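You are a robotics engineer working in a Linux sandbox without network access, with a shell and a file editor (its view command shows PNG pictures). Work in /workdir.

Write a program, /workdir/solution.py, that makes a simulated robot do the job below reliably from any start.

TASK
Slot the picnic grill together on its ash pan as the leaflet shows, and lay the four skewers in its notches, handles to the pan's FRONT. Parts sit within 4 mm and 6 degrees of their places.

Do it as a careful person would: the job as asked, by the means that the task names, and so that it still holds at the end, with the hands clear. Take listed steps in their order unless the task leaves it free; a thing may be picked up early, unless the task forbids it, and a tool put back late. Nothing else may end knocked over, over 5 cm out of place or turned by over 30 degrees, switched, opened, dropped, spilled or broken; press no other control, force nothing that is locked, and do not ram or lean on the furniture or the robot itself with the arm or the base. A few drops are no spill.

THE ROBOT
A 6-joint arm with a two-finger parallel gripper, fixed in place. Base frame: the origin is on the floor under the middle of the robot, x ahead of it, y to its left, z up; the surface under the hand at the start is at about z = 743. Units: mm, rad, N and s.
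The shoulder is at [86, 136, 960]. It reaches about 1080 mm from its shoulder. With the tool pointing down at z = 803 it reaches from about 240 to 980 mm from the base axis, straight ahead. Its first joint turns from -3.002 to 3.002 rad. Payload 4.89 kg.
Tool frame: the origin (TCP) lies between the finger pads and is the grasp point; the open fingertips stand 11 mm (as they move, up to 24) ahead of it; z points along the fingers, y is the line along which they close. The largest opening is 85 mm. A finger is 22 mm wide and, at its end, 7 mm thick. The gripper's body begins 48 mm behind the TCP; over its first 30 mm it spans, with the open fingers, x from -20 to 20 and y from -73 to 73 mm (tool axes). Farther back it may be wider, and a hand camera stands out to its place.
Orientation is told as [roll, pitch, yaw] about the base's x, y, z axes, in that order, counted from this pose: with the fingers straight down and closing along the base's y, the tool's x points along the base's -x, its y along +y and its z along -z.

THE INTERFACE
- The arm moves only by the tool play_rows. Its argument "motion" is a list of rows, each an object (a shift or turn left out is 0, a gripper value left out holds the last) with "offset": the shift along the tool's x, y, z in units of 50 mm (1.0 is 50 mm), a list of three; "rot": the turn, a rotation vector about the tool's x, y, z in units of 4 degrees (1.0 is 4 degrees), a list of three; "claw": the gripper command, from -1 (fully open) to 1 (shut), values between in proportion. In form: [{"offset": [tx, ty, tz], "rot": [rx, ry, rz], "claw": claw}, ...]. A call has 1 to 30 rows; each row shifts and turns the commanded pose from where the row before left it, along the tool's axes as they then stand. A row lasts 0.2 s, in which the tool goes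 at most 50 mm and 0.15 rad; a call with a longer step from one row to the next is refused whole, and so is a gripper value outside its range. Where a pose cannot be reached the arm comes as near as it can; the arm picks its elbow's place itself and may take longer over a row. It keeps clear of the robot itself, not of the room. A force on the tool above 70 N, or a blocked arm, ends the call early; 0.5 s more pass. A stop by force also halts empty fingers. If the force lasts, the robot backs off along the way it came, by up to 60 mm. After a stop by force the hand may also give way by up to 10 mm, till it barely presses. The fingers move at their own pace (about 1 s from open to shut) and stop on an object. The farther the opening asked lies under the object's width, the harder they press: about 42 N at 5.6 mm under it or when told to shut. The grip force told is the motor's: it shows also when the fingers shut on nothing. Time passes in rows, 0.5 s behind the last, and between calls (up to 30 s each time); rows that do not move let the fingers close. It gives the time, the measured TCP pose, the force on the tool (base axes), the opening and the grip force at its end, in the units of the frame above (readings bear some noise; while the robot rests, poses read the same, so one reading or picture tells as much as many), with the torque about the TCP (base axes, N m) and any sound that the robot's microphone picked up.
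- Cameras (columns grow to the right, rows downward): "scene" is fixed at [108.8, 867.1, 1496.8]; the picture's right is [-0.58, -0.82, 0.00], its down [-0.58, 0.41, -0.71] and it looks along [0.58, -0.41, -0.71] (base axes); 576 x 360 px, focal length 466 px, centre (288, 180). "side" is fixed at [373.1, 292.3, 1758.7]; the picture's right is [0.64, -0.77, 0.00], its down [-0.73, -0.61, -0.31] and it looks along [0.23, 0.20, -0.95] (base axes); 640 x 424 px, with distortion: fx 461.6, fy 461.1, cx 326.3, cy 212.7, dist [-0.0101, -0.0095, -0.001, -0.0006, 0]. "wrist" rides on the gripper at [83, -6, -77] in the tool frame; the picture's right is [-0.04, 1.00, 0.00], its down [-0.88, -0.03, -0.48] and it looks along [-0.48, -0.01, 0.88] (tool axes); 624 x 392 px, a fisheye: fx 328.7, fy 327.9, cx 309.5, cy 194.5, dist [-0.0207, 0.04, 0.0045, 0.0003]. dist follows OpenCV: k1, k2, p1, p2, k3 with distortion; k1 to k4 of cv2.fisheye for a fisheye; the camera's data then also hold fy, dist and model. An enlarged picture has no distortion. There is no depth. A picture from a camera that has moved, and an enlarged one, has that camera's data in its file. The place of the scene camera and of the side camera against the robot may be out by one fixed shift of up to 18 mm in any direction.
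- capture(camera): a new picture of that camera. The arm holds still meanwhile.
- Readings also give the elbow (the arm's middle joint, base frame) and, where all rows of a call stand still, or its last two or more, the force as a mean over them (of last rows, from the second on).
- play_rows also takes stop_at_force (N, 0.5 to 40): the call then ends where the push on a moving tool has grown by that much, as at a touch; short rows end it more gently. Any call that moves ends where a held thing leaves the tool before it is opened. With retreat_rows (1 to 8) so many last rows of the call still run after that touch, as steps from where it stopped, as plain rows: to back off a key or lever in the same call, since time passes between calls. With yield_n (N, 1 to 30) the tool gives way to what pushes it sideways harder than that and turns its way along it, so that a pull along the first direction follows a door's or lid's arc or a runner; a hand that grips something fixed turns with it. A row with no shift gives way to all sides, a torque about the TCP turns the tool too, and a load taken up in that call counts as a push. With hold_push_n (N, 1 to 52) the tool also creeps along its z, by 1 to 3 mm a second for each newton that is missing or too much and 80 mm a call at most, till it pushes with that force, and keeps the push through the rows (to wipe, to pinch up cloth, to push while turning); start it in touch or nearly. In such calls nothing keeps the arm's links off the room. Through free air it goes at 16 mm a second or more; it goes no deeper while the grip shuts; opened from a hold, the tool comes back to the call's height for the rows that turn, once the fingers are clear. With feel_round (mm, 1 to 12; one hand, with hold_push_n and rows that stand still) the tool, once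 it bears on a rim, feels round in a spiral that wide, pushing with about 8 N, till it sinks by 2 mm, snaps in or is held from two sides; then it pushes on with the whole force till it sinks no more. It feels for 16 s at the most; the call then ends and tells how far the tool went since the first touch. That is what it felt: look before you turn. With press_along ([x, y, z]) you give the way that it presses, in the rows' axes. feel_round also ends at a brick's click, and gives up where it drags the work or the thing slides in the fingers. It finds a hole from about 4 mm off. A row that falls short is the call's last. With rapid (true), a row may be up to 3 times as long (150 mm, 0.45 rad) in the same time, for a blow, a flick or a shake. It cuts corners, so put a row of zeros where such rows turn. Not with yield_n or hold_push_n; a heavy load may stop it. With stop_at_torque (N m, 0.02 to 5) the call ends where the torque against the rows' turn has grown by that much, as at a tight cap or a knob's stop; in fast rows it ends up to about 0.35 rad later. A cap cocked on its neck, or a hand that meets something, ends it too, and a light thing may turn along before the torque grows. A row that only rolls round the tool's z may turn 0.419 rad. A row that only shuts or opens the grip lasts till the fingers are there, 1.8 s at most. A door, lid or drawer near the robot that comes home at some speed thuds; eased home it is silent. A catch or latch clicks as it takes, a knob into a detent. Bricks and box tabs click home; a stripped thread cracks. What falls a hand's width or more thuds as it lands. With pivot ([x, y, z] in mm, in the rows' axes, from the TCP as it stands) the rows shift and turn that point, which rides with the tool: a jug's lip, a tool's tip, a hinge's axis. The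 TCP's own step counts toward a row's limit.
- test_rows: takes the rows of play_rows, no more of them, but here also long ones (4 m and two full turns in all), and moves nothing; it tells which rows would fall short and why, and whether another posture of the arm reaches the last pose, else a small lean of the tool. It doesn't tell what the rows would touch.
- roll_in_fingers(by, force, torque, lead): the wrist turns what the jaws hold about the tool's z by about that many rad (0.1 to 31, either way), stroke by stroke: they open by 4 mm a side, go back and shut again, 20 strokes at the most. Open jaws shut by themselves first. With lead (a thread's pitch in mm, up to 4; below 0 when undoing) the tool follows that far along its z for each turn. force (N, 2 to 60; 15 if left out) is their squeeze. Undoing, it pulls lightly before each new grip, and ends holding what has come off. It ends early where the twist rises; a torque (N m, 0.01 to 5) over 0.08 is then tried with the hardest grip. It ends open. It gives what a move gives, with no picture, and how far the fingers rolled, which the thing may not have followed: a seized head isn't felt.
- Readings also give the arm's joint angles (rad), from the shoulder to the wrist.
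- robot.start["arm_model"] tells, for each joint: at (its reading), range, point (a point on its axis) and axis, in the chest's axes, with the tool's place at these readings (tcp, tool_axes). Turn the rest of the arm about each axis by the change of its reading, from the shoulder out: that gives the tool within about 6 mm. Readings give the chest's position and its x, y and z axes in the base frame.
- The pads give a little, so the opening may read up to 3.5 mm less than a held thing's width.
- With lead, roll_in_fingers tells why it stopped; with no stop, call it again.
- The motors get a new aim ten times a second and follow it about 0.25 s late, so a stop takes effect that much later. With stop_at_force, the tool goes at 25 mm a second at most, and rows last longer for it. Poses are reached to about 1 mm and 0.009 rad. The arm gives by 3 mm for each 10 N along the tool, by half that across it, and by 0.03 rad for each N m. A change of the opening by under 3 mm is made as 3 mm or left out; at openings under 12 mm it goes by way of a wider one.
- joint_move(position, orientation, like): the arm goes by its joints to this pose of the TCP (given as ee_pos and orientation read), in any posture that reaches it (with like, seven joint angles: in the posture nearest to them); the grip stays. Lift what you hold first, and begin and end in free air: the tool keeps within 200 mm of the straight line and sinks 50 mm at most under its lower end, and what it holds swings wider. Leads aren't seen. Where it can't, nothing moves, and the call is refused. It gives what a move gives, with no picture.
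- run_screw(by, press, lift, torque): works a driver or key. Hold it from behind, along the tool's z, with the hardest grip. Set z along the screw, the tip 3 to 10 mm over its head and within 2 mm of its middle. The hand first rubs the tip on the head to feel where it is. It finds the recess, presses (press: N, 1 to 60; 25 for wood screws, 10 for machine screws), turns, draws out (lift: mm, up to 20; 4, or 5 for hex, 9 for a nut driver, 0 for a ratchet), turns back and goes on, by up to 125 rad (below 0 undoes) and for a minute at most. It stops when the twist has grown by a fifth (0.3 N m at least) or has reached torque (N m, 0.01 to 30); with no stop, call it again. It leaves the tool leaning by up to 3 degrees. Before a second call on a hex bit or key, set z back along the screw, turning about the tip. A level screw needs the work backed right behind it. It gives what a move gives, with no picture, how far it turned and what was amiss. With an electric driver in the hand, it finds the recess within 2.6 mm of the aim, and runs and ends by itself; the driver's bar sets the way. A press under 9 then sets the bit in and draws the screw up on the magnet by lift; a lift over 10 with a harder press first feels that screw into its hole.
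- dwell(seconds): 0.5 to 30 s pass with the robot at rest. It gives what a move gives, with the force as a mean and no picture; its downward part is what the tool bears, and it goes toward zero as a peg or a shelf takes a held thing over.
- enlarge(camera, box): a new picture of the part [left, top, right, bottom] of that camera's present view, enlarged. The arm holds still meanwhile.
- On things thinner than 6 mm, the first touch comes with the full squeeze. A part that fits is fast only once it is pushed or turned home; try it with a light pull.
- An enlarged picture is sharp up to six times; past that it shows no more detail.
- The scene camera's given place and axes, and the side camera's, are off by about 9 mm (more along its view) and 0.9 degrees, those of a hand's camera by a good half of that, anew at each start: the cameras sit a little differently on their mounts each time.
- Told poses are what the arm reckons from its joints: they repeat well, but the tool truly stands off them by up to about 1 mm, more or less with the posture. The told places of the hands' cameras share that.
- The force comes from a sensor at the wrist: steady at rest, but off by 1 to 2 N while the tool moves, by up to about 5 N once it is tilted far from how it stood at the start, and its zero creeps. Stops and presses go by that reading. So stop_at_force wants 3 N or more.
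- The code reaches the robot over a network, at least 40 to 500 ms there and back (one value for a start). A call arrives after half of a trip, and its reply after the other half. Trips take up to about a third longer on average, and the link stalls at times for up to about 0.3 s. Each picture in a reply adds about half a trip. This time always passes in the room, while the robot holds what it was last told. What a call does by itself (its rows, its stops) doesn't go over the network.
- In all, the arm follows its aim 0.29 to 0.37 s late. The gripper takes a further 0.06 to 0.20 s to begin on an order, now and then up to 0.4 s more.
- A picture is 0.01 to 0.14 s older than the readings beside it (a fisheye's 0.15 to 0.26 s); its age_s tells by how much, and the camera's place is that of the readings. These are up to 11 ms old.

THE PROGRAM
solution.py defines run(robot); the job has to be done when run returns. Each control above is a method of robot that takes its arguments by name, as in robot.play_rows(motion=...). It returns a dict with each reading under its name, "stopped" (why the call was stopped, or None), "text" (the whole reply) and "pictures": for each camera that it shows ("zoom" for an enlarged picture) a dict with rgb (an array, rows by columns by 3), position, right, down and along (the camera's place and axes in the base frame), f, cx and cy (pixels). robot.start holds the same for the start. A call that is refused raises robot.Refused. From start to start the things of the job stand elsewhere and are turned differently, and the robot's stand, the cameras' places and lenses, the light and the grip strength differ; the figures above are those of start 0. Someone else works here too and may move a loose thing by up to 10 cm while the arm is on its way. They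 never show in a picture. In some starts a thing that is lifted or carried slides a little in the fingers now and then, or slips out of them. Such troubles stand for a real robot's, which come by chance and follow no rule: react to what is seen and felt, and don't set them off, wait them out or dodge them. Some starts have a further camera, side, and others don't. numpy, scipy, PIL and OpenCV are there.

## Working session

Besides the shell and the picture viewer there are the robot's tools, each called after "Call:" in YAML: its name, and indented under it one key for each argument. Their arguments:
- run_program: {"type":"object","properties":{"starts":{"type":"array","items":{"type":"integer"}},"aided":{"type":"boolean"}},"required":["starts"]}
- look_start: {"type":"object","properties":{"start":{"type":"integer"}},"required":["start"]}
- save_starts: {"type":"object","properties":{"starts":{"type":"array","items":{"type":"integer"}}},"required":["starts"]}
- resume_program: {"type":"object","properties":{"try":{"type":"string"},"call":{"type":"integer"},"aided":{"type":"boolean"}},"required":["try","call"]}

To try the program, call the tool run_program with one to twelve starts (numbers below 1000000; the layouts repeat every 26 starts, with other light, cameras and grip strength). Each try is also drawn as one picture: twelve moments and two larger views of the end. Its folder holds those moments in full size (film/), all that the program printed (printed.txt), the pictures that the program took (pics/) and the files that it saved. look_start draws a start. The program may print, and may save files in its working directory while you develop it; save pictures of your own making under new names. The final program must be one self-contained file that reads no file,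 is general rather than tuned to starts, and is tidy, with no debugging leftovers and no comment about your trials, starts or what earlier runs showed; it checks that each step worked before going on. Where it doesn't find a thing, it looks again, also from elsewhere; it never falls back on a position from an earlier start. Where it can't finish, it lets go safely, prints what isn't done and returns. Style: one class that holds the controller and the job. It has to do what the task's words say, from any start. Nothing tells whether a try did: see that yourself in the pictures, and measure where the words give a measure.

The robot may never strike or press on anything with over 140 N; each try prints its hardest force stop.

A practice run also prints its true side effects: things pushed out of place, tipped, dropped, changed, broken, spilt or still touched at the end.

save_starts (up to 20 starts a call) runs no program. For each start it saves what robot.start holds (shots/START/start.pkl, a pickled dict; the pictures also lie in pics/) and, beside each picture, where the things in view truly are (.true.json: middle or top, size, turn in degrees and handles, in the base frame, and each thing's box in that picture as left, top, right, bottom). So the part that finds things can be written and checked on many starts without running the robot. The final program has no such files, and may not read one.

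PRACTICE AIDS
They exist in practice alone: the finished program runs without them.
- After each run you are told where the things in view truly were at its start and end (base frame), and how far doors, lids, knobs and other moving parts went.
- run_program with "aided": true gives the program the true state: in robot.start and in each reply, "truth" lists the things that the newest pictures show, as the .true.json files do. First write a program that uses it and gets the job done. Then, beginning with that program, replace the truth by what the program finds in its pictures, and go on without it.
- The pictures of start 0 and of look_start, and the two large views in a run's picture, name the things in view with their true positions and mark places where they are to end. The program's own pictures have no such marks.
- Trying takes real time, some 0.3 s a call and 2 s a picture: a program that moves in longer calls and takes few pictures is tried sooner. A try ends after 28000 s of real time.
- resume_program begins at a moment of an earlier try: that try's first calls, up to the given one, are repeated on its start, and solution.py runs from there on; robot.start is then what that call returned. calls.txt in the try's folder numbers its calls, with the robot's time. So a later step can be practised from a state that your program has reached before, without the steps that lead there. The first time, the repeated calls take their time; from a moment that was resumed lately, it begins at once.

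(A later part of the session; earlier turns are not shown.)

Call:
run_program:
  starts: [26,27,29,30,33,40,43,45,49,50,51,38]
  aided: true

```text
start 26: the program ran to its end; ended at 2406 s after 710 calls; force stops 1, the hardest at 70 N; side effects: none; picture: runs/015_start26/film.png
truly, at the start (base frame, mm): steel ash pan middle [692.0, 452.0, 762.0], turned -81.0 degrees; black end plate middle [623.0, 859.0, 814.0], turned -173.0 degrees; red side plate middle [612.0, 725.0, 789.0], turned 162.0 degrees; black end plate middle [632.0, 791.0, 814.0], turned -173.0 degrees; red side plate middle [650.0, 654.0, 789.0], turned -173.0 degrees; fire grate middle [700.0, 70.0, 767.0], turned 5.0 degrees; flat skewer middle [637.0, 273.0, 748.0], turned -85.0 degrees; flat skewer middle [687.0, 212.0, 765.0], turned -85.0 degrees; flat skewer middle [690.0, 181.0, 765.0], turned -85.0 degrees; flat skewer middle [693.0, 149.0, 765.0], turned -85.0 degrees; skewer board middle [694.0, 134.0, 754.0], turned -85.0 degrees
truly, at the end (base frame, mm): steel ash pan middle [692.0, 464.0, 762.0], turned -84.0 degrees; black end plate middle [703.0, 361.0, 810.0], turned -174.0 degrees; red side plate middle [762.0, 471.0, 836.0], turned -84.0 degrees; black end plate middle [680.0, 566.0, 810.0], turned 6.0 degrees; red side plate middle [621.0, 456.0, 836.0], turned -84.0 degrees; fire grate middle [692.0, 464.0, 820.0], turned -84.0 degrees; flat skewer middle [678.0, 387.0, 864.0], turned -84.0 degrees; flat skewer middle [666.0, 487.0, 864.0], turned -84.0 degrees; flat skewer middle [673.0, 437.0, 864.0], turned -84.0 degrees; flat skewer middle [661.0, 536.0, 864.0], turned -84.0 degrees; picnic grill leaflet middle [986.0, 498.0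, 875.0], turned -86.0 degrees; plate rack middle [636.0, 757.0, 760.0], turned -83.0 degrees
The grill is built and the four skewers lie in its notches.

start 27: the program did not end by itself; ended at 94 s after 38 calls; force stops 0; side effects: none; picture: runs/015_start27/film.png
truly, at the start (base frame, mm): steel ash pan middle [639.0, 414.0, 755.0], turned -84.0 degrees; black end plate middle [584.0, 855.0, 805.0], turned -1.0 degrees; red side plate middle [587.0, 736.0, 780.0], turned 19.0 degrees; black end plate middle [583.0, 791.0, 805.0], turned -1.0 degrees; red side plate middle [581.0, 666.0, 780.0], turned 179.0 degrees; fire grate middle [641.0, 50.0, 761.0], turned -178.0 degrees; flat skewer middle [635.0, 230.0, 762.0], turned -88.0 degrees; flat skewer middle [645.0, 199.0, 762.0], turned -89.0 degrees; flat skewer middle [637.0, 165.0, 762.0], turned -88.0 degrees; flat skewer middle [649.0, 138.0, 762.0], turned -89.0 degrees
truly, at the end (base frame, mm): steel ash pan middle [639.0, 414.0, 755.0], turned -84.0 degrees; black end plate middle [584.0, 855.0, 805.0], turned -1.0 degrees; red side plate middle [587.0, 736.0, 780.0], turned 19.0 degrees; black end plate middle [583.0, 791.0, 805.0], turned -1.0 degrees; red side plate middle [581.0, 666.0, 780.0], turned 179.0 degrees; fire grate middle [641.0, 50.0, 761.0], turned -178.0 degrees; flat skewer middle [635.0, 230.0, 762.0], turned -88.0 degrees; flat skewer middle [645.0, 199.0, 762.0], turned -89.0 degrees; flat skewer middle [637.0, 165.0, 762.0], turned -88.0 degrees; flat skewer middle [649.0, 138.0, 762.0], turned -89.0 degrees; skewer board middle [639.0, 117.0, 749.0], turned -88.0 degrees; picnic grill leaflet middle [976.0, 488.0, 870.0], turned -96.0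 degrees

start 29: the program did not end by itself; ended at 102 s after 38 calls; force stops 0; side effects: none; picture: runs/015_start29/film.png
truly, at the start (base frame, mm): steel ash pan middle [673.0, 334.0, 755.0], turned -87.0 degrees; black end plate middle [651.0, 707.0, 803.0], turned -1.0 degrees; red side plate middle [650.0, 587.0, 779.0], turned -1.0 degrees; black end plate middle [651.0, 646.0, 803.0], turned -1.0 degrees; red side plate middle [650.0, 506.0, 779.0], turned 5.0 degrees; fire grate middle [685.0, -64.0, 761.0], turned -177.0 degrees; flat skewer middle [651.0, 173.0, 742.0], turned 91.0 degrees; flat skewer middle [670.0, 93.0, 762.0], turned -90.0 degrees; flat skewer middle [695.0, 62.0, 762.0], turned -85.0 degrees; flat skewer middle [693.0, 25.0, 762.0], turned -87.0 degrees
truly, at the end (base frame, mm): steel ash pan middle [673.0, 334.0, 755.0], turned -87.0 degrees; black end plate middle [651.0, 707.0, 803.0], turned -1.0 degrees; red side plate middle [650.0, 587.0, 779.0], turned -1.0 degrees; black end plate middle [651.0, 646.0, 803.0], turned -1.0 degrees; red side plate middle [650.0, 506.0, 779.0], turned 5.0 degrees; fire grate middle [685.0, -64.0, 761.0], turned -177.0 degrees; flat skewer middle [651.0, 173.0, 742.0], turned 91.0 degrees; flat skewer middle [670.0, 93.0, 762.0], turned -90.0 degrees; flat skewer middle [695.0, 62.0, 762.0], turned -85.0 degrees; flat skewer middle [693.0, 25.0, 762.0], turned -87.0 degrees; skewer board middle [693.0, 9.0, 749.0], turned -87.0 degrees; picnic grill leaflet middle [1005.0, 363.0, 870.0], turned -99.0 degrees

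start 30: the program ran to its end; ended at 2084 s after 558 calls; force stops 0; side effects: none; picture: runs/015_start30/film.png
truly, at the start (base frame, mm): steel ash pan middle [659.0, 313.0, 751.0], turned -101.0 degrees; black end plate middle [705.0, 727.0, 805.0], turned -5.0 degrees; red side plate middle [692.0, 593.0, 778.0], turned 175.0 degrees; black end plate middle [698.0, 659.0, 805.0], turned -5.0 degrees; red side plate middle [685.0, 524.0, 778.0], turned 175.0 degrees; fire grate middle [648.0, -62.0, 757.0], turned -4.0 degrees; flat skewer middle [662.0, 117.0, 755.0], turned -94.0 degrees; flat skewer middle [660.0, 85.0, 755.0], turned -94.0 degrees; flat skewer middle [682.0, 65.0, 755.0], turned 86.0 degrees; flat skewer middle [655.0, 19.0, 755.0], turned -94.0 degrees
truly, at the end (base frame, mm): steel ash pan middle [659.0, 313.0, 751.0], turned -101.0 degrees; black end plate middle [680.0, 416.0, 800.0], turned -11.0 degrees; red side plate middle [588.0, 328.0, 826.0], turned -102.0 degrees; black end plate middle [638.0, 211.0, 800.0], turned 169.0 degrees; red side plate middle [730.0, 299.0, 826.0], turned 78.0 degrees; fire grate middle [659.0, 313.0, 810.0], turned -102.0 degrees; flat skewer middle [641.0, 342.0, 855.0], turned -102.0 degrees; flat skewer middle [632.0, 292.0, 855.0], turned -102.0 degrees; flat skewer middle [624.0, 242.0, 855.0], turned -102.0 degrees; flat skewer middle [651.0, 393.0, 855.0], turned -102.0 degrees; plate rack middle [695.0, 629.0, 749.0], turned -96.0 degrees; picnic grill leaflet middle [1014.0, 263.0, 864.0], turned -91.0 degrees
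The grill is built and the four skewers lie in its notches.

start 33: the program did not end by itself; ended at 70 s after 32 calls; force stops 0; side effects: none; picture: runs/015_start33/film.png
truly, at the start (base frame, mm): steel ash pan middle [682.0, 290.0, 756.0], turned -85.0 degrees; black end plate middle [585.0, 689.0, 808.0], turned 13.0 degrees; red side plate middle [615.0, 561.0, 782.0], turned 13.0 degrees; black end plate middle [601.0, 624.0, 808.0], turned 13.0 degrees; red side plate middle [631.0, 497.0, 782.0], turned 13.0 degrees; fire grate middle [686.0, -99.0, 762.0], turned -175.0 degrees; flat skewer middle [677.0, 130.0, 760.0], turned -101.0 degrees; flat skewer middle [686.0, 68.0, 762.0], turned -82.0 degrees; flat skewer middle [691.0, 32.0, 762.0], turned -82.0 degrees; flat skewer middle [696.0, -4.0, 762.0], turned -82.0 degrees; skewer board middle [698.0, -21.0, 749.0], turned -82.0 degrees
truly, at the end (base frame, mm): steel ash pan middle [682.0, 290.0, 756.0], turned -85.0 degrees; black end plate middle [585.0, 689.0, 808.0], turned 13.0 degrees; red side plate middle [615.0, 561.0, 782.0], turned 13.0 degrees; black end plate middle [601.0, 624.0, 808.0], turned 13.0 degrees; red side plate middle [631.0, 497.0, 782.0], turned 13.0 degrees; fire grate middle [686.0, -99.0, 762.0], turned -175.0 degrees; flat skewer middle [677.0, 130.0, 760.0], turned -101.0 degrees; flat skewer middle [686.0, 68.0, 762.0], turned -82.0 degrees; flat skewer middle [691.0, 32.0, 762.0], turned -82.0 degrees; flat skewer middle [696.0, -4.0, 762.0], turned -82.0 degrees; plate rack middle [607.0, 596.0, 754.0], turned -77.0 degrees

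start 40: the program ran to its end; ended at 677 s after 310 calls; force stops 0; side effects: none; picture: runs/015_start40/film.png
truly, at the start (base frame, mm): steel ash pan middle [696.0, 329.0, 760.0], turned -82.0 degrees; black end plate middle [741.0, 752.0, 812.0], turned -14.0 degrees; red side plate middle [710.0, 624.0, 786.0], turned 166.0 degrees; black end plate middle [725.0, 687.0, 812.0], turned -14.0 degrees; red side plate middle [694.0, 559.0, 786.0], turned 166.0 degrees; fire grate middle [696.0, -40.0, 765.0], turned -180.0 degrees; flat skewer middle [695.0, 142.0, 764.0], turned -90.0 degrees; flat skewer middle [695.0, 110.0, 764.0], turned -90.0 degrees; flat skewer middle [708.0, 80.0, 764.0], turned -88.0 degrees; flat skewer middle [710.0, 44.0, 764.0], turned -91.0 degrees; skewer board middle [696.0, 28.0, 752.0], turned -90.0 degrees
truly, at the end (base frame, mm): steel ash pan middle [696.0, 329.0, 760.0], turned -82.0 degrees; black end plate middle [681.0, 430.0, 807.0], turned 8.0 degrees; red side plate middle [627.0, 320.0, 833.0], turned 98.0 degrees; black end plate middle [711.0, 229.0, 807.0], turned -171.0 degrees; red side plate middle [766.0, 340.0, 833.0], turned 99.0 degrees; fire grate middle [697.0, 328.0, 817.0], turned -81.0 degrees; flat skewer middle [670.0, 351.0, 860.0], turned -81.0 degrees; flat skewer middle [676.0, 302.0, 860.0], turned -81.0 degrees; flat skewer middle [685.0, 253.0, 860.0], turned -81.0 degrees; flat skewer middle [663.0, 400.0, 860.0], turned -82.0 degrees; picnic grill leaflet middle [1034.0, 363.0, 874.0], turned -102.0 degrees; plate rack middle [710.0, 653.0, 758.0], turned -102.0 degrees; skewer board middle [696.0, 30.0, 752.0], turned -90.0 degrees
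The grill is built and the four skewers lie in its notches.

start 43: the program ran to its end; ended at 885 s after 313 calls; force stops 0; side effects: none; picture: runs/015_start43/film.png
truly, at the start (base frame, mm): steel ash pan middle [579.0, 332.0, 756.0], turned -79.0 degrees; black end plate middle [537.0, 760.0, 810.0], turned 5.0 degrees; red side plate middle [568.0, 602.0, 784.0], turned -180.0 degrees; black end plate middle [544.0, 690.0, 810.0], turned 5.0 degrees; red side plate middle [557.0, 554.0, 784.0], turned -175.0 degrees; fire grate middle [664.0, -52.0, 762.0], turned -167.0 degrees; flat skewer middle [623.0, 132.0, 761.0], turned -77.0 degrees; flat skewer middle [631.0, 99.0, 761.0], turned -77.0 degrees; flat skewer middle [667.0, 81.0, 761.0], turned 105.0 degrees; flat skewer middle [641.0, 45.0, 761.0], turned -74.0 degrees; skewer board middle [649.0, 18.0, 748.0], turned -77.0 degrees; picnic grill leaflet middle [927.0, 371.0, 869.0], turned -91.0 degrees; plate rack middle [547.0, 661.0, 754.0], turned -85.0 degrees
truly, at the end (base frame, mm): steel ash pan middle [580.0, 332.0, 756.0], turned -79.0 degrees; black end plate middle [561.0, 437.0, 805.0], turned 11.0 degrees; red side plate middle [508.0, 319.0, 832.0], turned 101.0 degrees; black end plate middle [599.0, 228.0, 805.0], turned -170.0 degrees; red side plate middle [652.0, 346.0, 832.0], turned 100.0 degrees; fire grate middle [579.0, 333.0, 816.0], turned -80.0 degrees; flat skewer middle [544.0, 405.0, 861.0], turned -79.0 degrees; flat skewer middle [561.0, 303.0, 861.0], turned -80.0 degrees; flat skewer middle [573.0, 252.0, 861.0], turned -79.0 degrees; flat skewer middle [553.0, 354.0, 861.0], turned -79.0 degrees; plate rack middle [547.0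, 659.0, 754.0], turned -85.0 degrees; picnic grill leaflet middle [927.0, 371.0, 869.0], turned -91.0 degrees
The grill is built and the four skewers lie in its notches.

start 45: the program ran to its end; ended at 857 s after 304 calls; force stops 0; side effects: none; picture: runs/015_start45/film.png
truly, at the start (base frame, mm): steel ash pan middle [551.0, 200.0, 767.0], turned -92.0 degrees; black end plate middle [545.0, 599.0, 817.0], turned 0.0 degrees; red side plate middle [546.0, 473.0, 792.0], turned -179.0 degrees; black end plate middle [545.0, 535.0, 817.0], turned 0.0 degrees; red side plate middle [546.0, 408.0, 792.0], turned -165.0 degrees; fire grate middle [555.0, -183.0, 773.0], turned -177.0 degrees; flat skewer middle [622.0, 25.0, 776.0], turned 101.0 degrees; flat skewer middle [546.0, -21.0, 774.0], turned -87.0 degrees; flat skewer middle [537.0, -52.0, 774.0], turned -86.0 degrees; flat skewer middle [550.0, -93.0, 774.0], turned -87.0 degrees
truly, at the end (base frame, mm): steel ash pan middle [551.0, 199.0, 767.0], turned -92.0 degrees; black end plate middle [555.0, 297.0, 812.0], turned -2.0 degrees; red side plate middle [483.0, 202.0, 837.0], turned 88.0 degrees; black end plate middle [546.0, 102.0, 812.0], turned 178.0 degrees; red side plate middle [618.0, 196.0, 837.0], turned 87.0 degrees; fire grate middle [550.0, 200.0, 822.0], turned 88.0 degrees; flat skewer middle [530.0, 224.0, 864.0], turned -92.0 degrees; flat skewer middle [526.0, 128.0, 864.0], turned -91.0 degrees; flat skewer middle [529.0, 176.0, 864.0], turned -92.0 degrees; flat skewer middle [531.0, 270.0, 864.0], turned -92.0 degrees; plate rack middle [545.0, 507.0, 765.0], turned -89.0 degrees; skewer board middle [551.0, -110.0, 761.0], turned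 -87.0 degrees
truly, parts that move: brown carton back bottom flap turns from 90 (shut) to 0 (open) degrees: 0 at the start, 0 to 0 on the way, 0 at the end
The grill is built and the four skewers lie in its notches.

start 49: the program did not end by itself; ended at 66 s after 32 calls; force stops 0; side effects: none; picture: runs/015_start49/film.png
truly, at the start (base frame, mm): steel ash pan middle [550.0, 216.0, 758.0], turned -90.0 degrees; black end plate middle [576.0, 631.0, 807.0], turned -11.0 degrees; red side plate middle [553.0, 510.0, 783.0], turned 169.0 degrees; black end plate middle [564.0, 569.0, 807.0], turned -11.0 degrees; red side plate middle [541.0, 448.0, 783.0], turned 169.0 degrees; fire grate middle [572.0, -147.0, 763.0], turned -175.0 degrees; flat skewer middle [543.0, 45.0, 760.0], turned -77.0 degrees; flat skewer middle [558.0, 4.0, 763.0], turned -85.0 degrees; flat skewer middle [561.0, -30.0, 763.0], turned -85.0 degrees; flat skewer middle [564.0, -63.0, 763.0], turned -86.0 degrees; skewer board middle [566.0, -78.0, 751.0], turned -85.0 degrees; picnic grill leaflet middle [887.0, 241.0, 873.0], turned -91.0 degrees
truly, at the end (base frame, mm): steel ash pan middle [550.0, 216.0, 758.0], turned -90.0 degrees; black end plate middle [576.0, 631.0, 807.0], turned -11.0 degrees; red side plate middle [553.0, 510.0, 783.0], turned 169.0 degrees; black end plate middle [564.0, 569.0, 807.0], turned -11.0 degrees; red side plate middle [541.0, 448.0, 783.0], turned 169.0 degrees; fire grate middle [572.0, -147.0, 763.0], turned -175.0 degrees; flat skewer middle [543.0, 45.0, 760.0], turned -77.0 degrees; flat skewer middle [558.0, 4.0, 763.0], turned -85.0 degrees; flat skewer middle [561.0, -30.0, 763.0], turned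 -85.0 degrees; flat skewer middle [564.0, -63.0, 763.0], turned -86.0 degrees; plate rack middle [559.0, 543.0, 756.0], turned -101.0 degrees

start 50: the program ran to its end; ended at 813 s after 335 calls; force stops 0; side effects: none; picture: runs/015_start50/film.png
truly, at the start (base frame, mm): steel ash pan middle [615.0, 450.0, 765.0], turned -79.0 degrees; black end plate middle [561.0, 877.0, 817.0], turned 9.0 degrees; red side plate middle [581.0, 748.0, 792.0], turned 9.0 degrees; black end plate middle [571.0, 811.0, 817.0], turned 9.0 degrees; red side plate middle [591.0, 682.0, 792.0], turned -171.0 degrees; fire grate middle [667.0, 75.0, 771.0], turned -170.0 degrees; flat skewer middle [636.0, 257.0, 769.0], turned -80.0 degrees; flat skewer middle [641.0, 224.0, 769.0], turned -80.0 degrees; flat skewer middle [647.0, 191.0, 769.0], turned -78.0 degrees; flat skewer middle [653.0, 158.0, 769.0], turned -80.0 degrees
truly, at the end (base frame, mm): steel ash pan middle [615.0, 450.0, 765.0], turned -79.0 degrees; black end plate middle [595.0, 549.0, 812.0], turned 11.0 degrees; red side plate middle [546.0, 437.0, 838.0], turned 101.0 degrees; black end plate middle [634.0, 352.0, 812.0], turned -169.0 degrees; red side plate middle [683.0, 465.0, 838.0], turned -79.0 degrees; fire grate middle [615.0, 450.0, 823.0], turned 102.0 degrees; flat skewer middle [588.0, 469.0, 866.0], turned -78.0 degrees; flat skewer middle [578.0, 518.0, 866.0], turned -78.0 degrees; flat skewer middle [608.0, 374.0, 866.0], turned -78.0 degrees; flat skewer middle [598.0, 421.0, 866.0], turned -78.0 degrees; picnic grill leaflet middle [930.0, 533.0, 880.0], turned -94.0 degrees; plate rack middle [575.0, 783.0, 764.0], turned -81.0 degrees; skewer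 board middle [655.0, 142.0, 758.0], turned -80.0 degrees
The grill is built and the four skewers lie in its notches.

start 51: the program ran to its end; ended at 1430 s after 422 calls; force stops 0; side effects: none; picture: runs/015_start51/film.png
truly, at the start (base frame, mm): steel ash pan middle [542.0, 329.0, 751.0], turned -88.0 degrees; black end plate middle [537.0, 745.0, 804.0], turned 5.0 degrees; red side plate middle [549.0, 614.0, 778.0], turned -175.0 degrees; black end plate middle [543.0, 678.0, 804.0], turned 5.0 degrees; red side plate middle [555.0, 547.0, 778.0], turned -175.0 degrees; fire grate middle [557.0, -45.0, 758.0], turned 1.0 degrees; flat skewer middle [554.0, 132.0, 756.0], turned -89.0 degrees; flat skewer middle [554.0, 100.0, 756.0], turned -89.0 degrees; flat skewer middle [555.0, 68.0, 756.0], turned -89.0 degrees; flat skewer middle [555.0, 35.0, 756.0], turned -89.0 degrees
truly, at the end (base frame, mm): steel ash pan middle [542.0, 329.0, 751.0], turned -88.0 degrees; black end plate middle [538.0, 431.0, 799.0], turned 2.0 degrees; red side plate middle [471.0, 326.0, 825.0], turned -88.0 degrees; black end plate middle [546.0, 227.0, 799.0], turned -178.0 degrees; red side plate middle [612.0, 332.0, 825.0], turned -88.0 degrees; fire grate middle [541.0, 328.0, 809.0], turned -88.0 degrees; flat skewer middle [517.0, 352.0, 853.0], turned -87.0 degrees; flat skewer middle [516.0, 402.0, 853.0], turned -88.0 degrees; flat skewer middle [521.0, 303.0, 853.0], turned -88.0 degrees; flat skewer middle [523.0, 254.0, 853.0], turned -88.0 degrees; picnic grill leaflet middle [893.0, 356.0, 865.0], turned -108.0 degrees; plate rack middle [546.0, 651.0, 749.0], turned -85.0 degrees; skewer board middle [558.0,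 24.0, 744.0], turned -92.0 degrees
The grill is built and the four skewers lie in its notches.

start 38: the program did not end by itself; ended at 89 s after 38 calls; force stops 0; side effects: none; picture: runs/015_start38/film.png
truly, at the start (base frame, mm): steel ash pan middle [621.0, 312.0, 764.0], turned -83.0 degrees; black end plate middle [628.0, 730.0, 817.0], turned 178.0 degrees; red side plate middle [639.0, 583.0, 791.0], turned 160.0 degrees; black end plate middle [609.0, 673.0, 817.0], turned -162.0 degrees; red side plate middle [621.0, 523.0, 791.0], turned 178.0 degrees; fire grate middle [656.0, -95.0, 770.0], turned -168.0 degrees; flat skewer middle [615.0, 102.0, 770.0], turned -78.0 degrees; flat skewer middle [623.0, 67.0, 770.0], turned -78.0 degrees; flat skewer middle [626.0, 33.0, 770.0], turned -81.0 degrees; flat skewer middle [637.0, -5.0, 770.0], turned -78.0 degrees; skewer board middle [641.0, -22.0, 757.0], turned -78.0 degrees
truly, at the end (base frame, mm): steel ash pan middle [621.0, 312.0, 764.0], turned -83.0 degrees; black end plate middle [628.0, 730.0, 817.0], turned 178.0 degrees; red side plate middle [639.0, 583.0, 791.0], turned 160.0 degrees; black end plate middle [609.0, 673.0, 817.0], turned -162.0 degrees; red side plate middle [621.0, 523.0, 791.0], turned 178.0 degrees; fire grate middle [656.0, -95.0, 770.0], turned -168.0 degrees; flat skewer middle [615.0, 102.0, 770.0], turned -78.0 degrees; flat skewer middle [623.0, 67.0, 770.0], turned -78.0 degrees; flat skewer middle [626.0, 33.0, 770.0], turned -81.0 degrees; flat skewer middle [637.0, -5.0, 770.0], turned -78.0 degrees; skewer board middle [641.0, -22.0, 757.0], turned -78.0 degrees; picnic grill leaflet middle [991.0, 324.0, 878.0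], turned -92.0 degrees
```

```bash
cd /workdir; for s in 27 29 33 49 38; do tail -n 2 runs/015_start$s/log.txt | cut -c1-150; cat runs/015_start$s/printed.txt | tail -3; done; ls runs/015_start27 | tr '\n' ' '; free -m; cat /sys/fs/cgroup/memory.max /sys/fs/cgroup/memory.peak /sys/fs/cgroup/memory.events 2>/dev/null; dmesg 2>/dev/null | tail -5
```

```text
74#32 find v13 side plate sid s0.72 t0/0 e[1.0 -0.8 0.4] y-0.2; sid s0.67 t0/0 e[1.1 -0.4 0.2] y0.2 
74#32 find v13 end plate end s0.65 t1/1 e[0.7 -0.3 -0.4] y0.2; end s0.72 t1/1 e[0.7 -0.2 -0.2] y0.2 
72#32 find v13 side plate sid s0.71 t0/0 e[0.7 -0.8 -1.3] y-0.0; sid s0.70 t0/0 e[0.8 -0.5 -1.3] y0.4 cpu13
72#32 find v13 end plate end s0.64 t2/1 e[0.5 -0.4 -1.8] y0.3; end s0.68 t2/1 e[1.1 0.4 -1.8] y0.4 
55#26 find v10 ash pan ash s0.61 t0/0 e[0.2 -0.4 -0.4] y-0.4 
55#26 find v10 side plate sid s0.63 t0/0 e[0.2 0.1 -1.7] y0.4 
51#26 find v10 side plate sid s0.65 t0/0 e[-0.8 2.1 -1.5] y-0.4 
66#32 find v13 side plate sid s0.67 t0/0 e[-0.8 0.8 -0.8] y-0.3; sid s0.66 t0/0 e[-0.4 0.5 -0.7] y-0.3 
66#32 find v13 side plate sid s0.65 t0/0 e[0.3 -0.1 -0.2] y0.3; sid s0.63 t0/0 e[0.2 -0.2 -0.1] y0.4 
66#32 find v13 end plate end s0.69 t6/6 e[-0.7 -0.1 -1.1] y0.2; end s0.51 t2/2 e[0.1 -0.6 -0.9] y0.3 
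calls.txt film film.png log.txt pics printed.txt solution.py v001.pkl v002.pkl v003.pkl v004.pkl v005.pkl v006.pkl v007.pkl v008.pkl v009.pkl v010.pkl v011.pkl v012.pkl v013.pkl v014.pkl v015.pkl v016.pkl                total        used        free      shared  buff/cache   available
Mem:            3984         342        3477          13         389        3642
Swap:              0           0           0
```

```bash
cd /workdir && ls && wc -l src/*.py && cat mk.py && cat sm.py
```

```text
base.py
clean.py
ds.py
ed.py
h.py
m1.py
m2.py
m3.py
mk.py
mkexp.py
mont.py
pics
r.py
rect.py
runs
shots
sm.py
solution.py
src
src_ctx2
start0
t1.py
t2.py
t3.py
t4.py
t5.py
t6.py
t7.py
t8.py
tr.py
   55 src/a_head.py
  103 src/aided.py
  152 src/b_shapes.py
  135 src/c_arm.py
  158 src/c_arm0.py
  288 src/d_see.py
  223 src/e_look.py
  223 src/f_job.py
   77 src/z_debug.py
 1414 total
import sys
s=''.join(open(f'src/{n}.py').read() for n in ('a_head','b_shapes','c_arm','d_see','e_look','f_job'))
import re
s=re.sub(r'\n{4,}','\n\n\n',s); s=re.sub(r'\n\n\n(    (def|#))',r'\n\n\1',s)
open('clean.py','w').write(s)
if 'clean' not in sys.argv: s+=open('src/z_debug.py').read()
for a in sys.argv[1:]:
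    if a.endswith('.py'): s+=open(a).read()
open('solution.py','w').write(s); compile(s,'solution.py','exec')
# summary of a batch
import sys,glob,re,pickle,numpy as np
for d in sorted(glob.glob(f'runs/{sys.argv[1]}_*'),key=lambda d:int(d.split('start')[1])):
    L=open(d+'/log.txt').read().split('\n'); print('==',d[5:],'takes',sum(' take ' in l for l in L),L[-2]); n=0
    for l in L:
        es=[max(abs(np.array(m.split(),float))) for m in re.findall(r' e\[(.*?)\]',l)]
        late=' find v3 ' not in l and ' find v7 ' not in l and 'find v10 side' not in l
        if re.search(r'!!|STOP|False|NONE|Error|draw_rack|ease|dbgerr|cost (\d\d|[3-9])',l) or (late and es and max(es)>3) or re.search(r'find v\d+ [a-z ]+$',l):
            n+=1
            if n<=int(sys.argv[2] if len(sys.argv)>2 else 8): print('  ',l[:170].replace('; the commanded pose is now the measured one',''))
```

```bash
cd /workdir && cat src/a_head.py src/b_shapes.py src/c_arm.py
```

```text
"""Slots the picnic grill together on its ash pan and lays the four skewers in its notches."""
from itertools import product
from types import SimpleNamespace

import cv2
import numpy as np
from scipy.spatial.transform import Rotation

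X, Y, Z = np.eye(3)
FLAT = X + Y
STEPS = np.arange(-5, 6)
HEADROOM = 160.0
BOARD = 8.5
DOWN = np.diag([-1.0, 1.0, -1.0])
HALF_TURN = np.diag([-1.0, -1.0, 1.0, 1.0])
BACK = np.array([[1, 0, 0, 0], [0, 1, 0, 0], [0, 0, 1, -55], [0, 0, 0, 1.0]])
FREE = [0.1, 0.1, 0.1, 10, 10, 10]
RED, BLACK, BROWN, GREY = range(4)
Thing = type("Thing", (SimpleNamespace,), {"__eq__": object.__eq__, "__hash__": object.__hash__})


def unit(v):
    return v / (np.linalg.norm(v, axis=-1, keepdims=True) + 1e-12)


def turn(vector):
    return Rotation.from_rotvec(vector).as_matrix()


def twist(T):
    return Rotation.from_matrix(T[:3, :3]).as_rotvec()


def frame(R=np.eye(3), p=(0, 0, 0)):
    T = np.eye(4)
    T[:3, :3], T[:3, 3] = R, p
    return T


def inv(T):
    return frame(T[:3, :3].T, -T[:3, :3].T @ T[:3, 3])


def at(T, points):
    return np.asarray(points, float) @ T[:3, :3].T + T[:3, 3]


def shifted(T, by):
    return frame(T[:3, :3], T[:3, 3] + by)


def angle(A, B):
    return float(np.arccos(np.clip((np.trace(A[:3, :3].T @ B[:3, :3]) - 1) / 2, -1, 1)))



def corners(box):
    return np.array(list(product(*box)), float)


def gaps(points, boxes):
    """How far each point is from the nearest of the boxes; below zero inside one."""
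    boxes = np.asarray(boxes, float)[:, None]
    beyond = np.maximum(boxes[..., 0] - points, points - boxes[..., 1])
    return (np.linalg.norm(np.maximum(beyond, 0), axis=2) + np.minimum(beyond.max(2), 0)).min(0)


def mirrored(half):
    return half + [(-u, v) for u, v in half[::-1]]


def oblong(u0, u1, v0, v1):
    return [(u0, v0), (u1, v0), (u1, v1), (u0, v1)]


def hole(u, v):
    return oblong(u - 4, u + 4, v - 4, v + 4)[::-1]


def sheet(loops, up, level, thickness, colour, radius=0.0, brighter=0, step=5.0):
    """Samples of the edges of a sheet that lies along x and up; its stuff is to the left of each loop.

    A row holds: point, tangent, outward direction, half the thickness as a vector, the edge's
    radius, its colour, and whether the picture has to get brighter outward.
    """
    through, rows = Y + Z - up, []
    for loop in loops:
        points = [u * X + v * up + level * through for u, v in loop]
        for a, b in zip(points, points[1:] + points[:1]):
            along, n = unit(b - a), max(1, int(np.linalg.norm(b - a) / step))
            outward = (along @ up) * X - (along @ X) * up
            rows += [[*(a + (i + 0.5) / n * (b - a)), *along, *outward, *through * thickness / 2, radius, colour, brighter]
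                     for i in range(n)]
    return rows


def about(point, vector):
    return frame(turn(vector), point - turn(vector) @ point)


def shape(name, edges, faces, boxes, twin=None, lookalikes=()):
    """A kind of thing: its edges, spots of known colour, the boxes that it fills, the axis of the half turn
    that leaves it the same, and the moves that leave it looking nearly the same."""
    edges, boxes = np.array(edges), np.array(boxes, float)
    bounds = np.stack([boxes[:, :, 0].min(0), boxes[:, :, 1].max(0)], 1)
    cloud = np.vstack([corners([np.linspace(a, b, int((b - a) / 5) + 2) for a, b in box]) for box in boxes])
    return Thing(name=name, edges=edges, faces=np.array(faces, float), boxes=boxes, cloud=cloud, corners=corners(bounds),
                 middle=bounds.mean(1), lookalikes=lookalikes,
                 twins=[np.eye(4)] + ([] if twin is None else [frame(turn(twin * np.pi))]))


# The kit as the leaflet draws it, in mm. Its true size is measured as one common scale.
PAN = shape("ash pan",
            sheet([oblong(-87.7, 87.7, -132.7, 132.7), oblong(-89.3, 89.3, -134.3, 134.3)[::-1]], Y, 12, 0, GREY, brighter=1, step=9)
            + sheet([oblong(-84.3, 84.3, -129.3, 129.3)[::-1]], Y, 4, 0, GREY, brighter=1, step=20)
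            + [row for y in (-105, 105) for row in
               sheet([oblong(52, 78.4, 4, 36), oblong(-78.4, -52, 4, 36)], Z, y, 9, GREY, brighter=1)],
            [(x, y, 4, GREY) for x in (-70, 0, 70) for y in (-120, -60, 0, 60, 120)],
            [[(-90, 90), (-135, 135), (0, 4)]]
            + [[x, (-135, 135), (0, 12)] for x in ((-90, -87), (87, 90))]
            + [[(-90, 90), y, (0, 12)] for y in ((-135, -132), (132, 135))]
            + [[x, (y - 4.5, y + 4.5), (0, 36)] for x in ((-78.4, -52), (52, 78.4)) for y in (-105, 105)], Z)
END = shape("end plate",
            sheet([mirrored([(31, 41), (46, 0), (72, 0), (75, 4), (75, 41), (85, 41), (85, 114), (82, 120), (73.5, 120),
                             (70, 114), (70, 85), (66, 85), (66, 114), (62.5, 120)])]
                  + [hole(x, 98.5) for x in (-20, 0, 20)], Z, 0, 2, BLACK, brighter=1)
            + sheet([oblong(-50, 50, -14, -1.2)], Y, 55, 0, GREY),
            [(x, 0, z, BLACK) for x in (-77, -55, -33, 33, 55, 77) for z in (62, 80, 108)]
            + [(x, 0, 33, BLACK) for x in (-65, -45, 45, 65)],
            [[(-85, 85), (-1, 1), (40, 120)], [(-75, -38), (-1, 1), (0, 40)], [(38, 75), (-1, 1), (0, 40)],
             [(-50, 50), (-14, -1), (53, 55)]],
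            None, [HALF_TURN] + [about(120 * Z, lean * X) for lean in (-0.1, 0.1)])
SIDE = shape("side plate",
             sheet([mirrored([(99.5, 0), (103.5, 6), (103.5, 35), (106.5, 35), (106.5, 6), (110.5, 0), (119, 0), (122, 6),
                              (122, 64), (119, 70), (79.5, 70), (76.5, 61), (67.5, 61), (64.5, 70), (31.5, 70), (28.5, 61),
                              (19.5, 61), (16.5, 70)])] + [hole(x, 20) for x in range(-72, 73, 24)], Z, 0, 2, RED),
             [(x, 0, z, RED) for x in (-115, -88, -60, -36, -12, 12, 36, 60, 88, 115) for z in (30, 52)],
             [[(-122, 122), (-1, 1), (0, 70)]], Z, [about(70 * Z, lean * X) for lean in (-0.2, -0.1, 0.1, 0.2)])
GRATE = shape("grate",
              sheet([oblong(-102, 102, -65, 65)] + [oblong(x - 3, x + 3, -48, 48)[::-1]
                                                    for x in (-90, -72, -54, -36, 36, 54, 72, 90)], Y, 1, 2, GREY, step=8)
              + sheet([oblong(-20, 20, 2, 30)], Z, 0, 4, BLACK, step=8),
              [(x, y, 2, GREY) for x in (-97, -63, -25, 25, 63, 97) for y in (-56, 0, 56)],
              [[(-102, 102), (-65, 65), (0, 2)], [(-20, 20), (-2, 2), (2, 30)]],
              Z, [frame(p=shift) for shift in (-5 * Y, 5 * Y, -18 * X, 18 * X)])
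SKEWER = shape("skewer",
               [row for row in sheet([oblong(-122, -70, -0.1, 0.1)], Y, 0, 0, BROWN, radius=7, step=2.5) if row[3]]
               + [row for row in sheet([oblong(-126, -66, -4, 4)], Y, 0, 9, BROWN, step=1.3) if row[4]]
               + [row for row in sheet([[(-66, -4), (114, -4), (126, -1), (126, 1), (114, 4), (-66, 4)]], Y, 0, 2, GREY)
                  if row[0] > -66],
               [(x, 0, 0, BROWN) for x in range(-123, -67, 3)] + [(x, 0, 0, GREY) for x in range(-62, 124, 8)],
               [[(-126, -66), (-7, 7), (-7, 7)], [(-66, 126), (-4, 4), (-1, 1)]],
               X, [about(-96 * X, vector) for vector in (-0.07 * Y, 0.07 * Y, *np.outer((-1, 1, 2), X) * np.pi / 4)]
               + [frame(p=shift) for shift in (-5 * X, 5 * X)])

# The leaflet's steps: where the parts of each kind sit on the pan, whose x runs from its FRONT to its back.
SEATS = {END: [frame(p=(0, 105, 4)), HALF_TURN @ frame(p=(0, 105, 4))],
         SIDE: [frame(turn(Z * np.pi / 2), (x, 0, 54)) for x in (68, -68)],
         GRATE: [frame(turn(Z * np.pi / 2), (0, 0, 59))],
         SKEWER: [frame(p=(-22, y, 116)) for y in (72, 24, -24, -72)]}
RISE = {END: 50, SIDE: 88, GRATE: 85, SKEWER: 35}
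COUNT = {PAN: 1, **{kind: len(seats) for kind, seats in SEATS.items()}}
CONVINCING = {PAN: 0.5, END: 0.42, SIDE: 0.42, GRATE: 0.45, SKEWER: 0.52}


def camera_frame(picture):
    axes = np.stack([picture["right"], picture["down"], picture["along"]], 1)
    return frame(Rotation.from_matrix(axes).as_matrix(), picture["position"])


def pixels(picture, points):
    """Where points, given in the camera's axes, lie in its picture."""
    flat = points[:, :2] / np.maximum(points[:, 2:], 1.0)
    if picture.get("model") == "fisheye":
        r = np.linalg.norm(flat, axis=1, keepdims=True) + 1e-12
        flat = flat / r * np.arctan(r) * np.polyval([*picture["dist"][::-1], 1], np.arctan(r) ** 2)
    return flat * [picture["f"], picture.get("fy", picture["f"])] + [picture["cx"], picture["cy"]]


def hue(colours):
    return np.median((colours + 1.0) / (colours[:, 1:2] + 1.0), 0)


def fingertips(opening):
    """How far the fingertips stand ahead of the TCP."""
    return 24 - 13 * (max(opening, 0) / 85) ** 2.3


def gripper_boxes(opening):
    """The boxes that the gripper fills, in the tool frame."""
    y, tip = opening / 2, fingertips(opening)
    finger = [[(-11, 11), (y, y + 7), (tip - 38, tip)], [(-8, 8), (y + 7, y + 13), (tip - 38, tip - 6)],
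              [(-15, 15), (y + 3, y + 36), (tip - 54, tip - 38)], [(-18, 18), (y / 2 + 4, y / 2 + 53), (-48, tip - 54)]]
    finger += [[x, (-y[1], -y[0]), z] for x, y, z in finger]
    return finger + [[(-20, 20), (-66 - y / 6, 66 + y / 6), (-78, -48)], [(-40, 40), (-60, 60), (-100, -72)],
                     [(-42, 42), (-42, 42), (-290, -100)], [(40, 115), (-36, 36), (-115, -62)]]




def outline(opening):
    return np.vstack([corners(box) for box in gripper_boxes(opening)])


def cramp(room):
    """The cost of working with this little room."""
    return max(0.0, 4 - room) ** 2 / 6


class Grill:
    """The controller of the arm and the job itself."""

    def __init__(self, robot):
        self.robot = robot
        self.read(robot.start)
        self.aim = self.home = self.tool
        self.opening = 85
        self.lenses = robot.start["pictures"]
        self.mount = inv(self.tool) @ camera_frame(self.lenses["wrist"])
        self.camera_error = {camera: np.eye(4) for camera in self.lenses}
        self.tint, self.watchers = {}, []
        self.chance = np.random.default_rng(0)
        self.scale, self.table, self.right_end = 1.0, 743.0, -np.inf
        self.things, self.last_seen = [], {}
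        self.unladen = self.drawn = 0.0
        self.pan = self.held = self.grip = None
        model = robot.start["arm_model"]
        points, axes = np.array(model["point"]), np.array(model["axis"])
        self.shoulder = points[0] + robot.start["chest position"]
        self.hand_length = np.linalg.norm(model["tcp"] - points[6]) + abs((points[6] - points[5]) @ axes[6])
        self.wrist_length = abs((points[6] - points[5]) @ axes[5])
        self.arm_offset = (points[6] - points[0]) @ axes[1]
        self.arm_length = sum(np.linalg.norm(np.cross(points[b] - points[a], axes[1])) for a, b in ((1, 3), (3, 4)))
        self.roll_range = model["range"][6][1]

    # ------------------------------------------------------------------ the arm

    def read(self, reply):
        self.tool = frame(Rotation.from_euler("xyz", reply["orientation"]).as_matrix() @ DOWN, reply["ee_pos"])
        self.width, self.elbow = reply["width"], np.array(reply["elbow"])
        self.force = np.array(reply.get("mean force", reply["wrist_force"]))
        return reply

    def wrist(self, p, z):
        """For a TCP and a finger direction: the reach left over, and the tool's x at zero roll."""
        w = p - self.hand_length * z - self.shoulder
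        swing = np.arctan2(w[1], w[0]) - np.arcsin(min(1.0, self.arm_offset / np.hypot(w[0], w[1])))
        across = np.array([-np.sin(swing), np.cos(swing), 0.0])
        out = unit(np.array([-z[2] * across[1], z[2] * across[0], z[0] * across[1] - z[1] * across[0]]))
        stretch = np.linalg.norm(w - self.wrist_length * out - self.arm_offset * across)
        return min(self.arm_length - stretch, np.hypot(w[0], w[1]) - 260, w[1] - self.right_end + 100), -out

    def posture(self, T):
        """The reach left over at this tool pose, and the angle of the last joint."""
        spare, x = self.wrist(T[:3, 3], T[:3, 2])
        return spare, np.arctan2(-x @ T[:3, 1], x @ T[:3, 0])

    def spare(self, *poses):
        """The least reach left over at these tool poses; below zero where one can't be reached."""
        return min(left if abs(roll) < self.roll_range - 0.08 else -99 for left, roll in map(self.posture, poses))

    def bulk(self):
        """The outermost points of the hand and of what it holds, in the tool frame."""
        load = [at(inv(self.grip), self.scale * self.held.kind.corners)] if self.held else []
        return np.vstack([outline(self.opening)] + load)

    def play(self, poses, **options):
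        """Sends the tool through these poses. Tells whether it got through unstopped."""
        for first in range(0, len(poses), 30):
            part, start = poses[first:first + 30], self.aim
            steps = [inv(before) @ pose for before, pose in zip([start] + part, part)]
            rows = [{"offset": (step[:3, 3] / 50).tolist(), "rot": (np.degrees(twist(step)) / 4).tolist(),
                     "claw": 1 - 2 * self.opening / 85} for step in steps]
            reply = self.read(self.robot.play_rows(motion=rows, **options))
            self.aim = part[-1]
            if self.held:
                self.held.pose = self.tool @ inv(self.grip)
                if self.width < 0.8 or "left the tool" in reply["text"]:
                    self.held = None
            if "row's line" in reply["text"]:
                way = unit((part[-1] - start)[:3, 3])
                self.aim = shifted(part[-1], way * (way @ (self.tool - part[-1])[:3, 3]))
                return False
            if reply["stopped"] or "short" in reply["text"]:
                self.aim = self.tool
                return False
        return True

    def line(self, goal, step=25.0, **options):
        """Moves straight to a nearby pose."""
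        start = self.aim
        way, swing = (goal - start)[:3, 3], twist(inv(start) @ goal)
        n = int(max(np.linalg.norm(way) / step, np.linalg.norm(swing) / 0.1)) + 1
        poses = [frame(start[:3, :3] @ turn(swing * i / n), start[:3, 3] + way * i / n) for i in range(1, n + 1)]
        return self.play(poses + poses[-1:], **options)

    def feel(self, goal, force=8):
        """Moves slowly to a pose, stopping at a touch."""
        return self.line(goal, step=5, stop_at_force=force)

    def between(self, start, goal, share, point):
        """A pose in reach, at or near the point, turned part way from the start to the goal as the last joint allows."""
        z = unit((1 - share) * start[:3, 2] + share * goal[:3, 2])
        for _ in range(4):
            spare, x = self.wrist(point, z)
            outward = (point - self.hand_length * z - self.shoulder) * FLAT
            if spare >= 2 or np.linalg.norm(outward) < 400:
                break
            point = point - unit(outward) * (2.1 - spare)
        x = turn(z * ((1 - share) * self.posture(start)[1] + share * self.posture(goal)[1])) @ x
        return frame(np.stack([x, np.cross(z, x), z], 1), point)

    def travel(self, goal):
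        """Moves up, across above all the things, and feelingly down to the goal."""
        start = self.aim = self.tool
        a, b, bulk = start[:3, 3], goal[:3, 3], self.bulk()
        lowest = min((bulk @ self.between(start, goal, t, a + t * (b - a))[2, :3]).min() for t in np.linspace(0, 1, 9))
        up, over = (np.r_[p[:2], max(p[2], self.table + HEADROOM - lowest)] for p in (a, b))
        swing = abs(self.posture(goal)[1] - self.posture(start)[1]) + angle(start, goal)
        for p, q, u, v in ((a, up, 0, 0), (up, over, 0, 1), (over, b, 1, 1)):
            n = int(max(np.linalg.norm(q - p) / 5, (v - u) * swing / 0.02, v - u))
            path = [self.between(start, goal, u + t * (v - u), p + t * (q - p)) for t in np.linspace(0, 1, n + 1)[1:]]
            if u == v:
                if not self.play(path + path[-1:] * 2 * u, stop_at_force=10 if u else 30):
                    return False
                continue
            poses = [self.aim]
            for pose, following in zip(path, path[1:]):
                if np.linalg.norm((following - poses[-1])[:3, 3]) > 45 or angle(following, poses[-1]) > 0.14:
                    poses.append(pose)
            if not self.play(poses[1:] + path[-1:] * 4):
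                return False
        return True

    def fingers(self, opening):
        if opening != self.opening:
            self.opening = opening
            self.play([self.aim])

    def weigh(self):
        self.read(self.robot.dwell(seconds=0.5))
        return -self.force[2]
```

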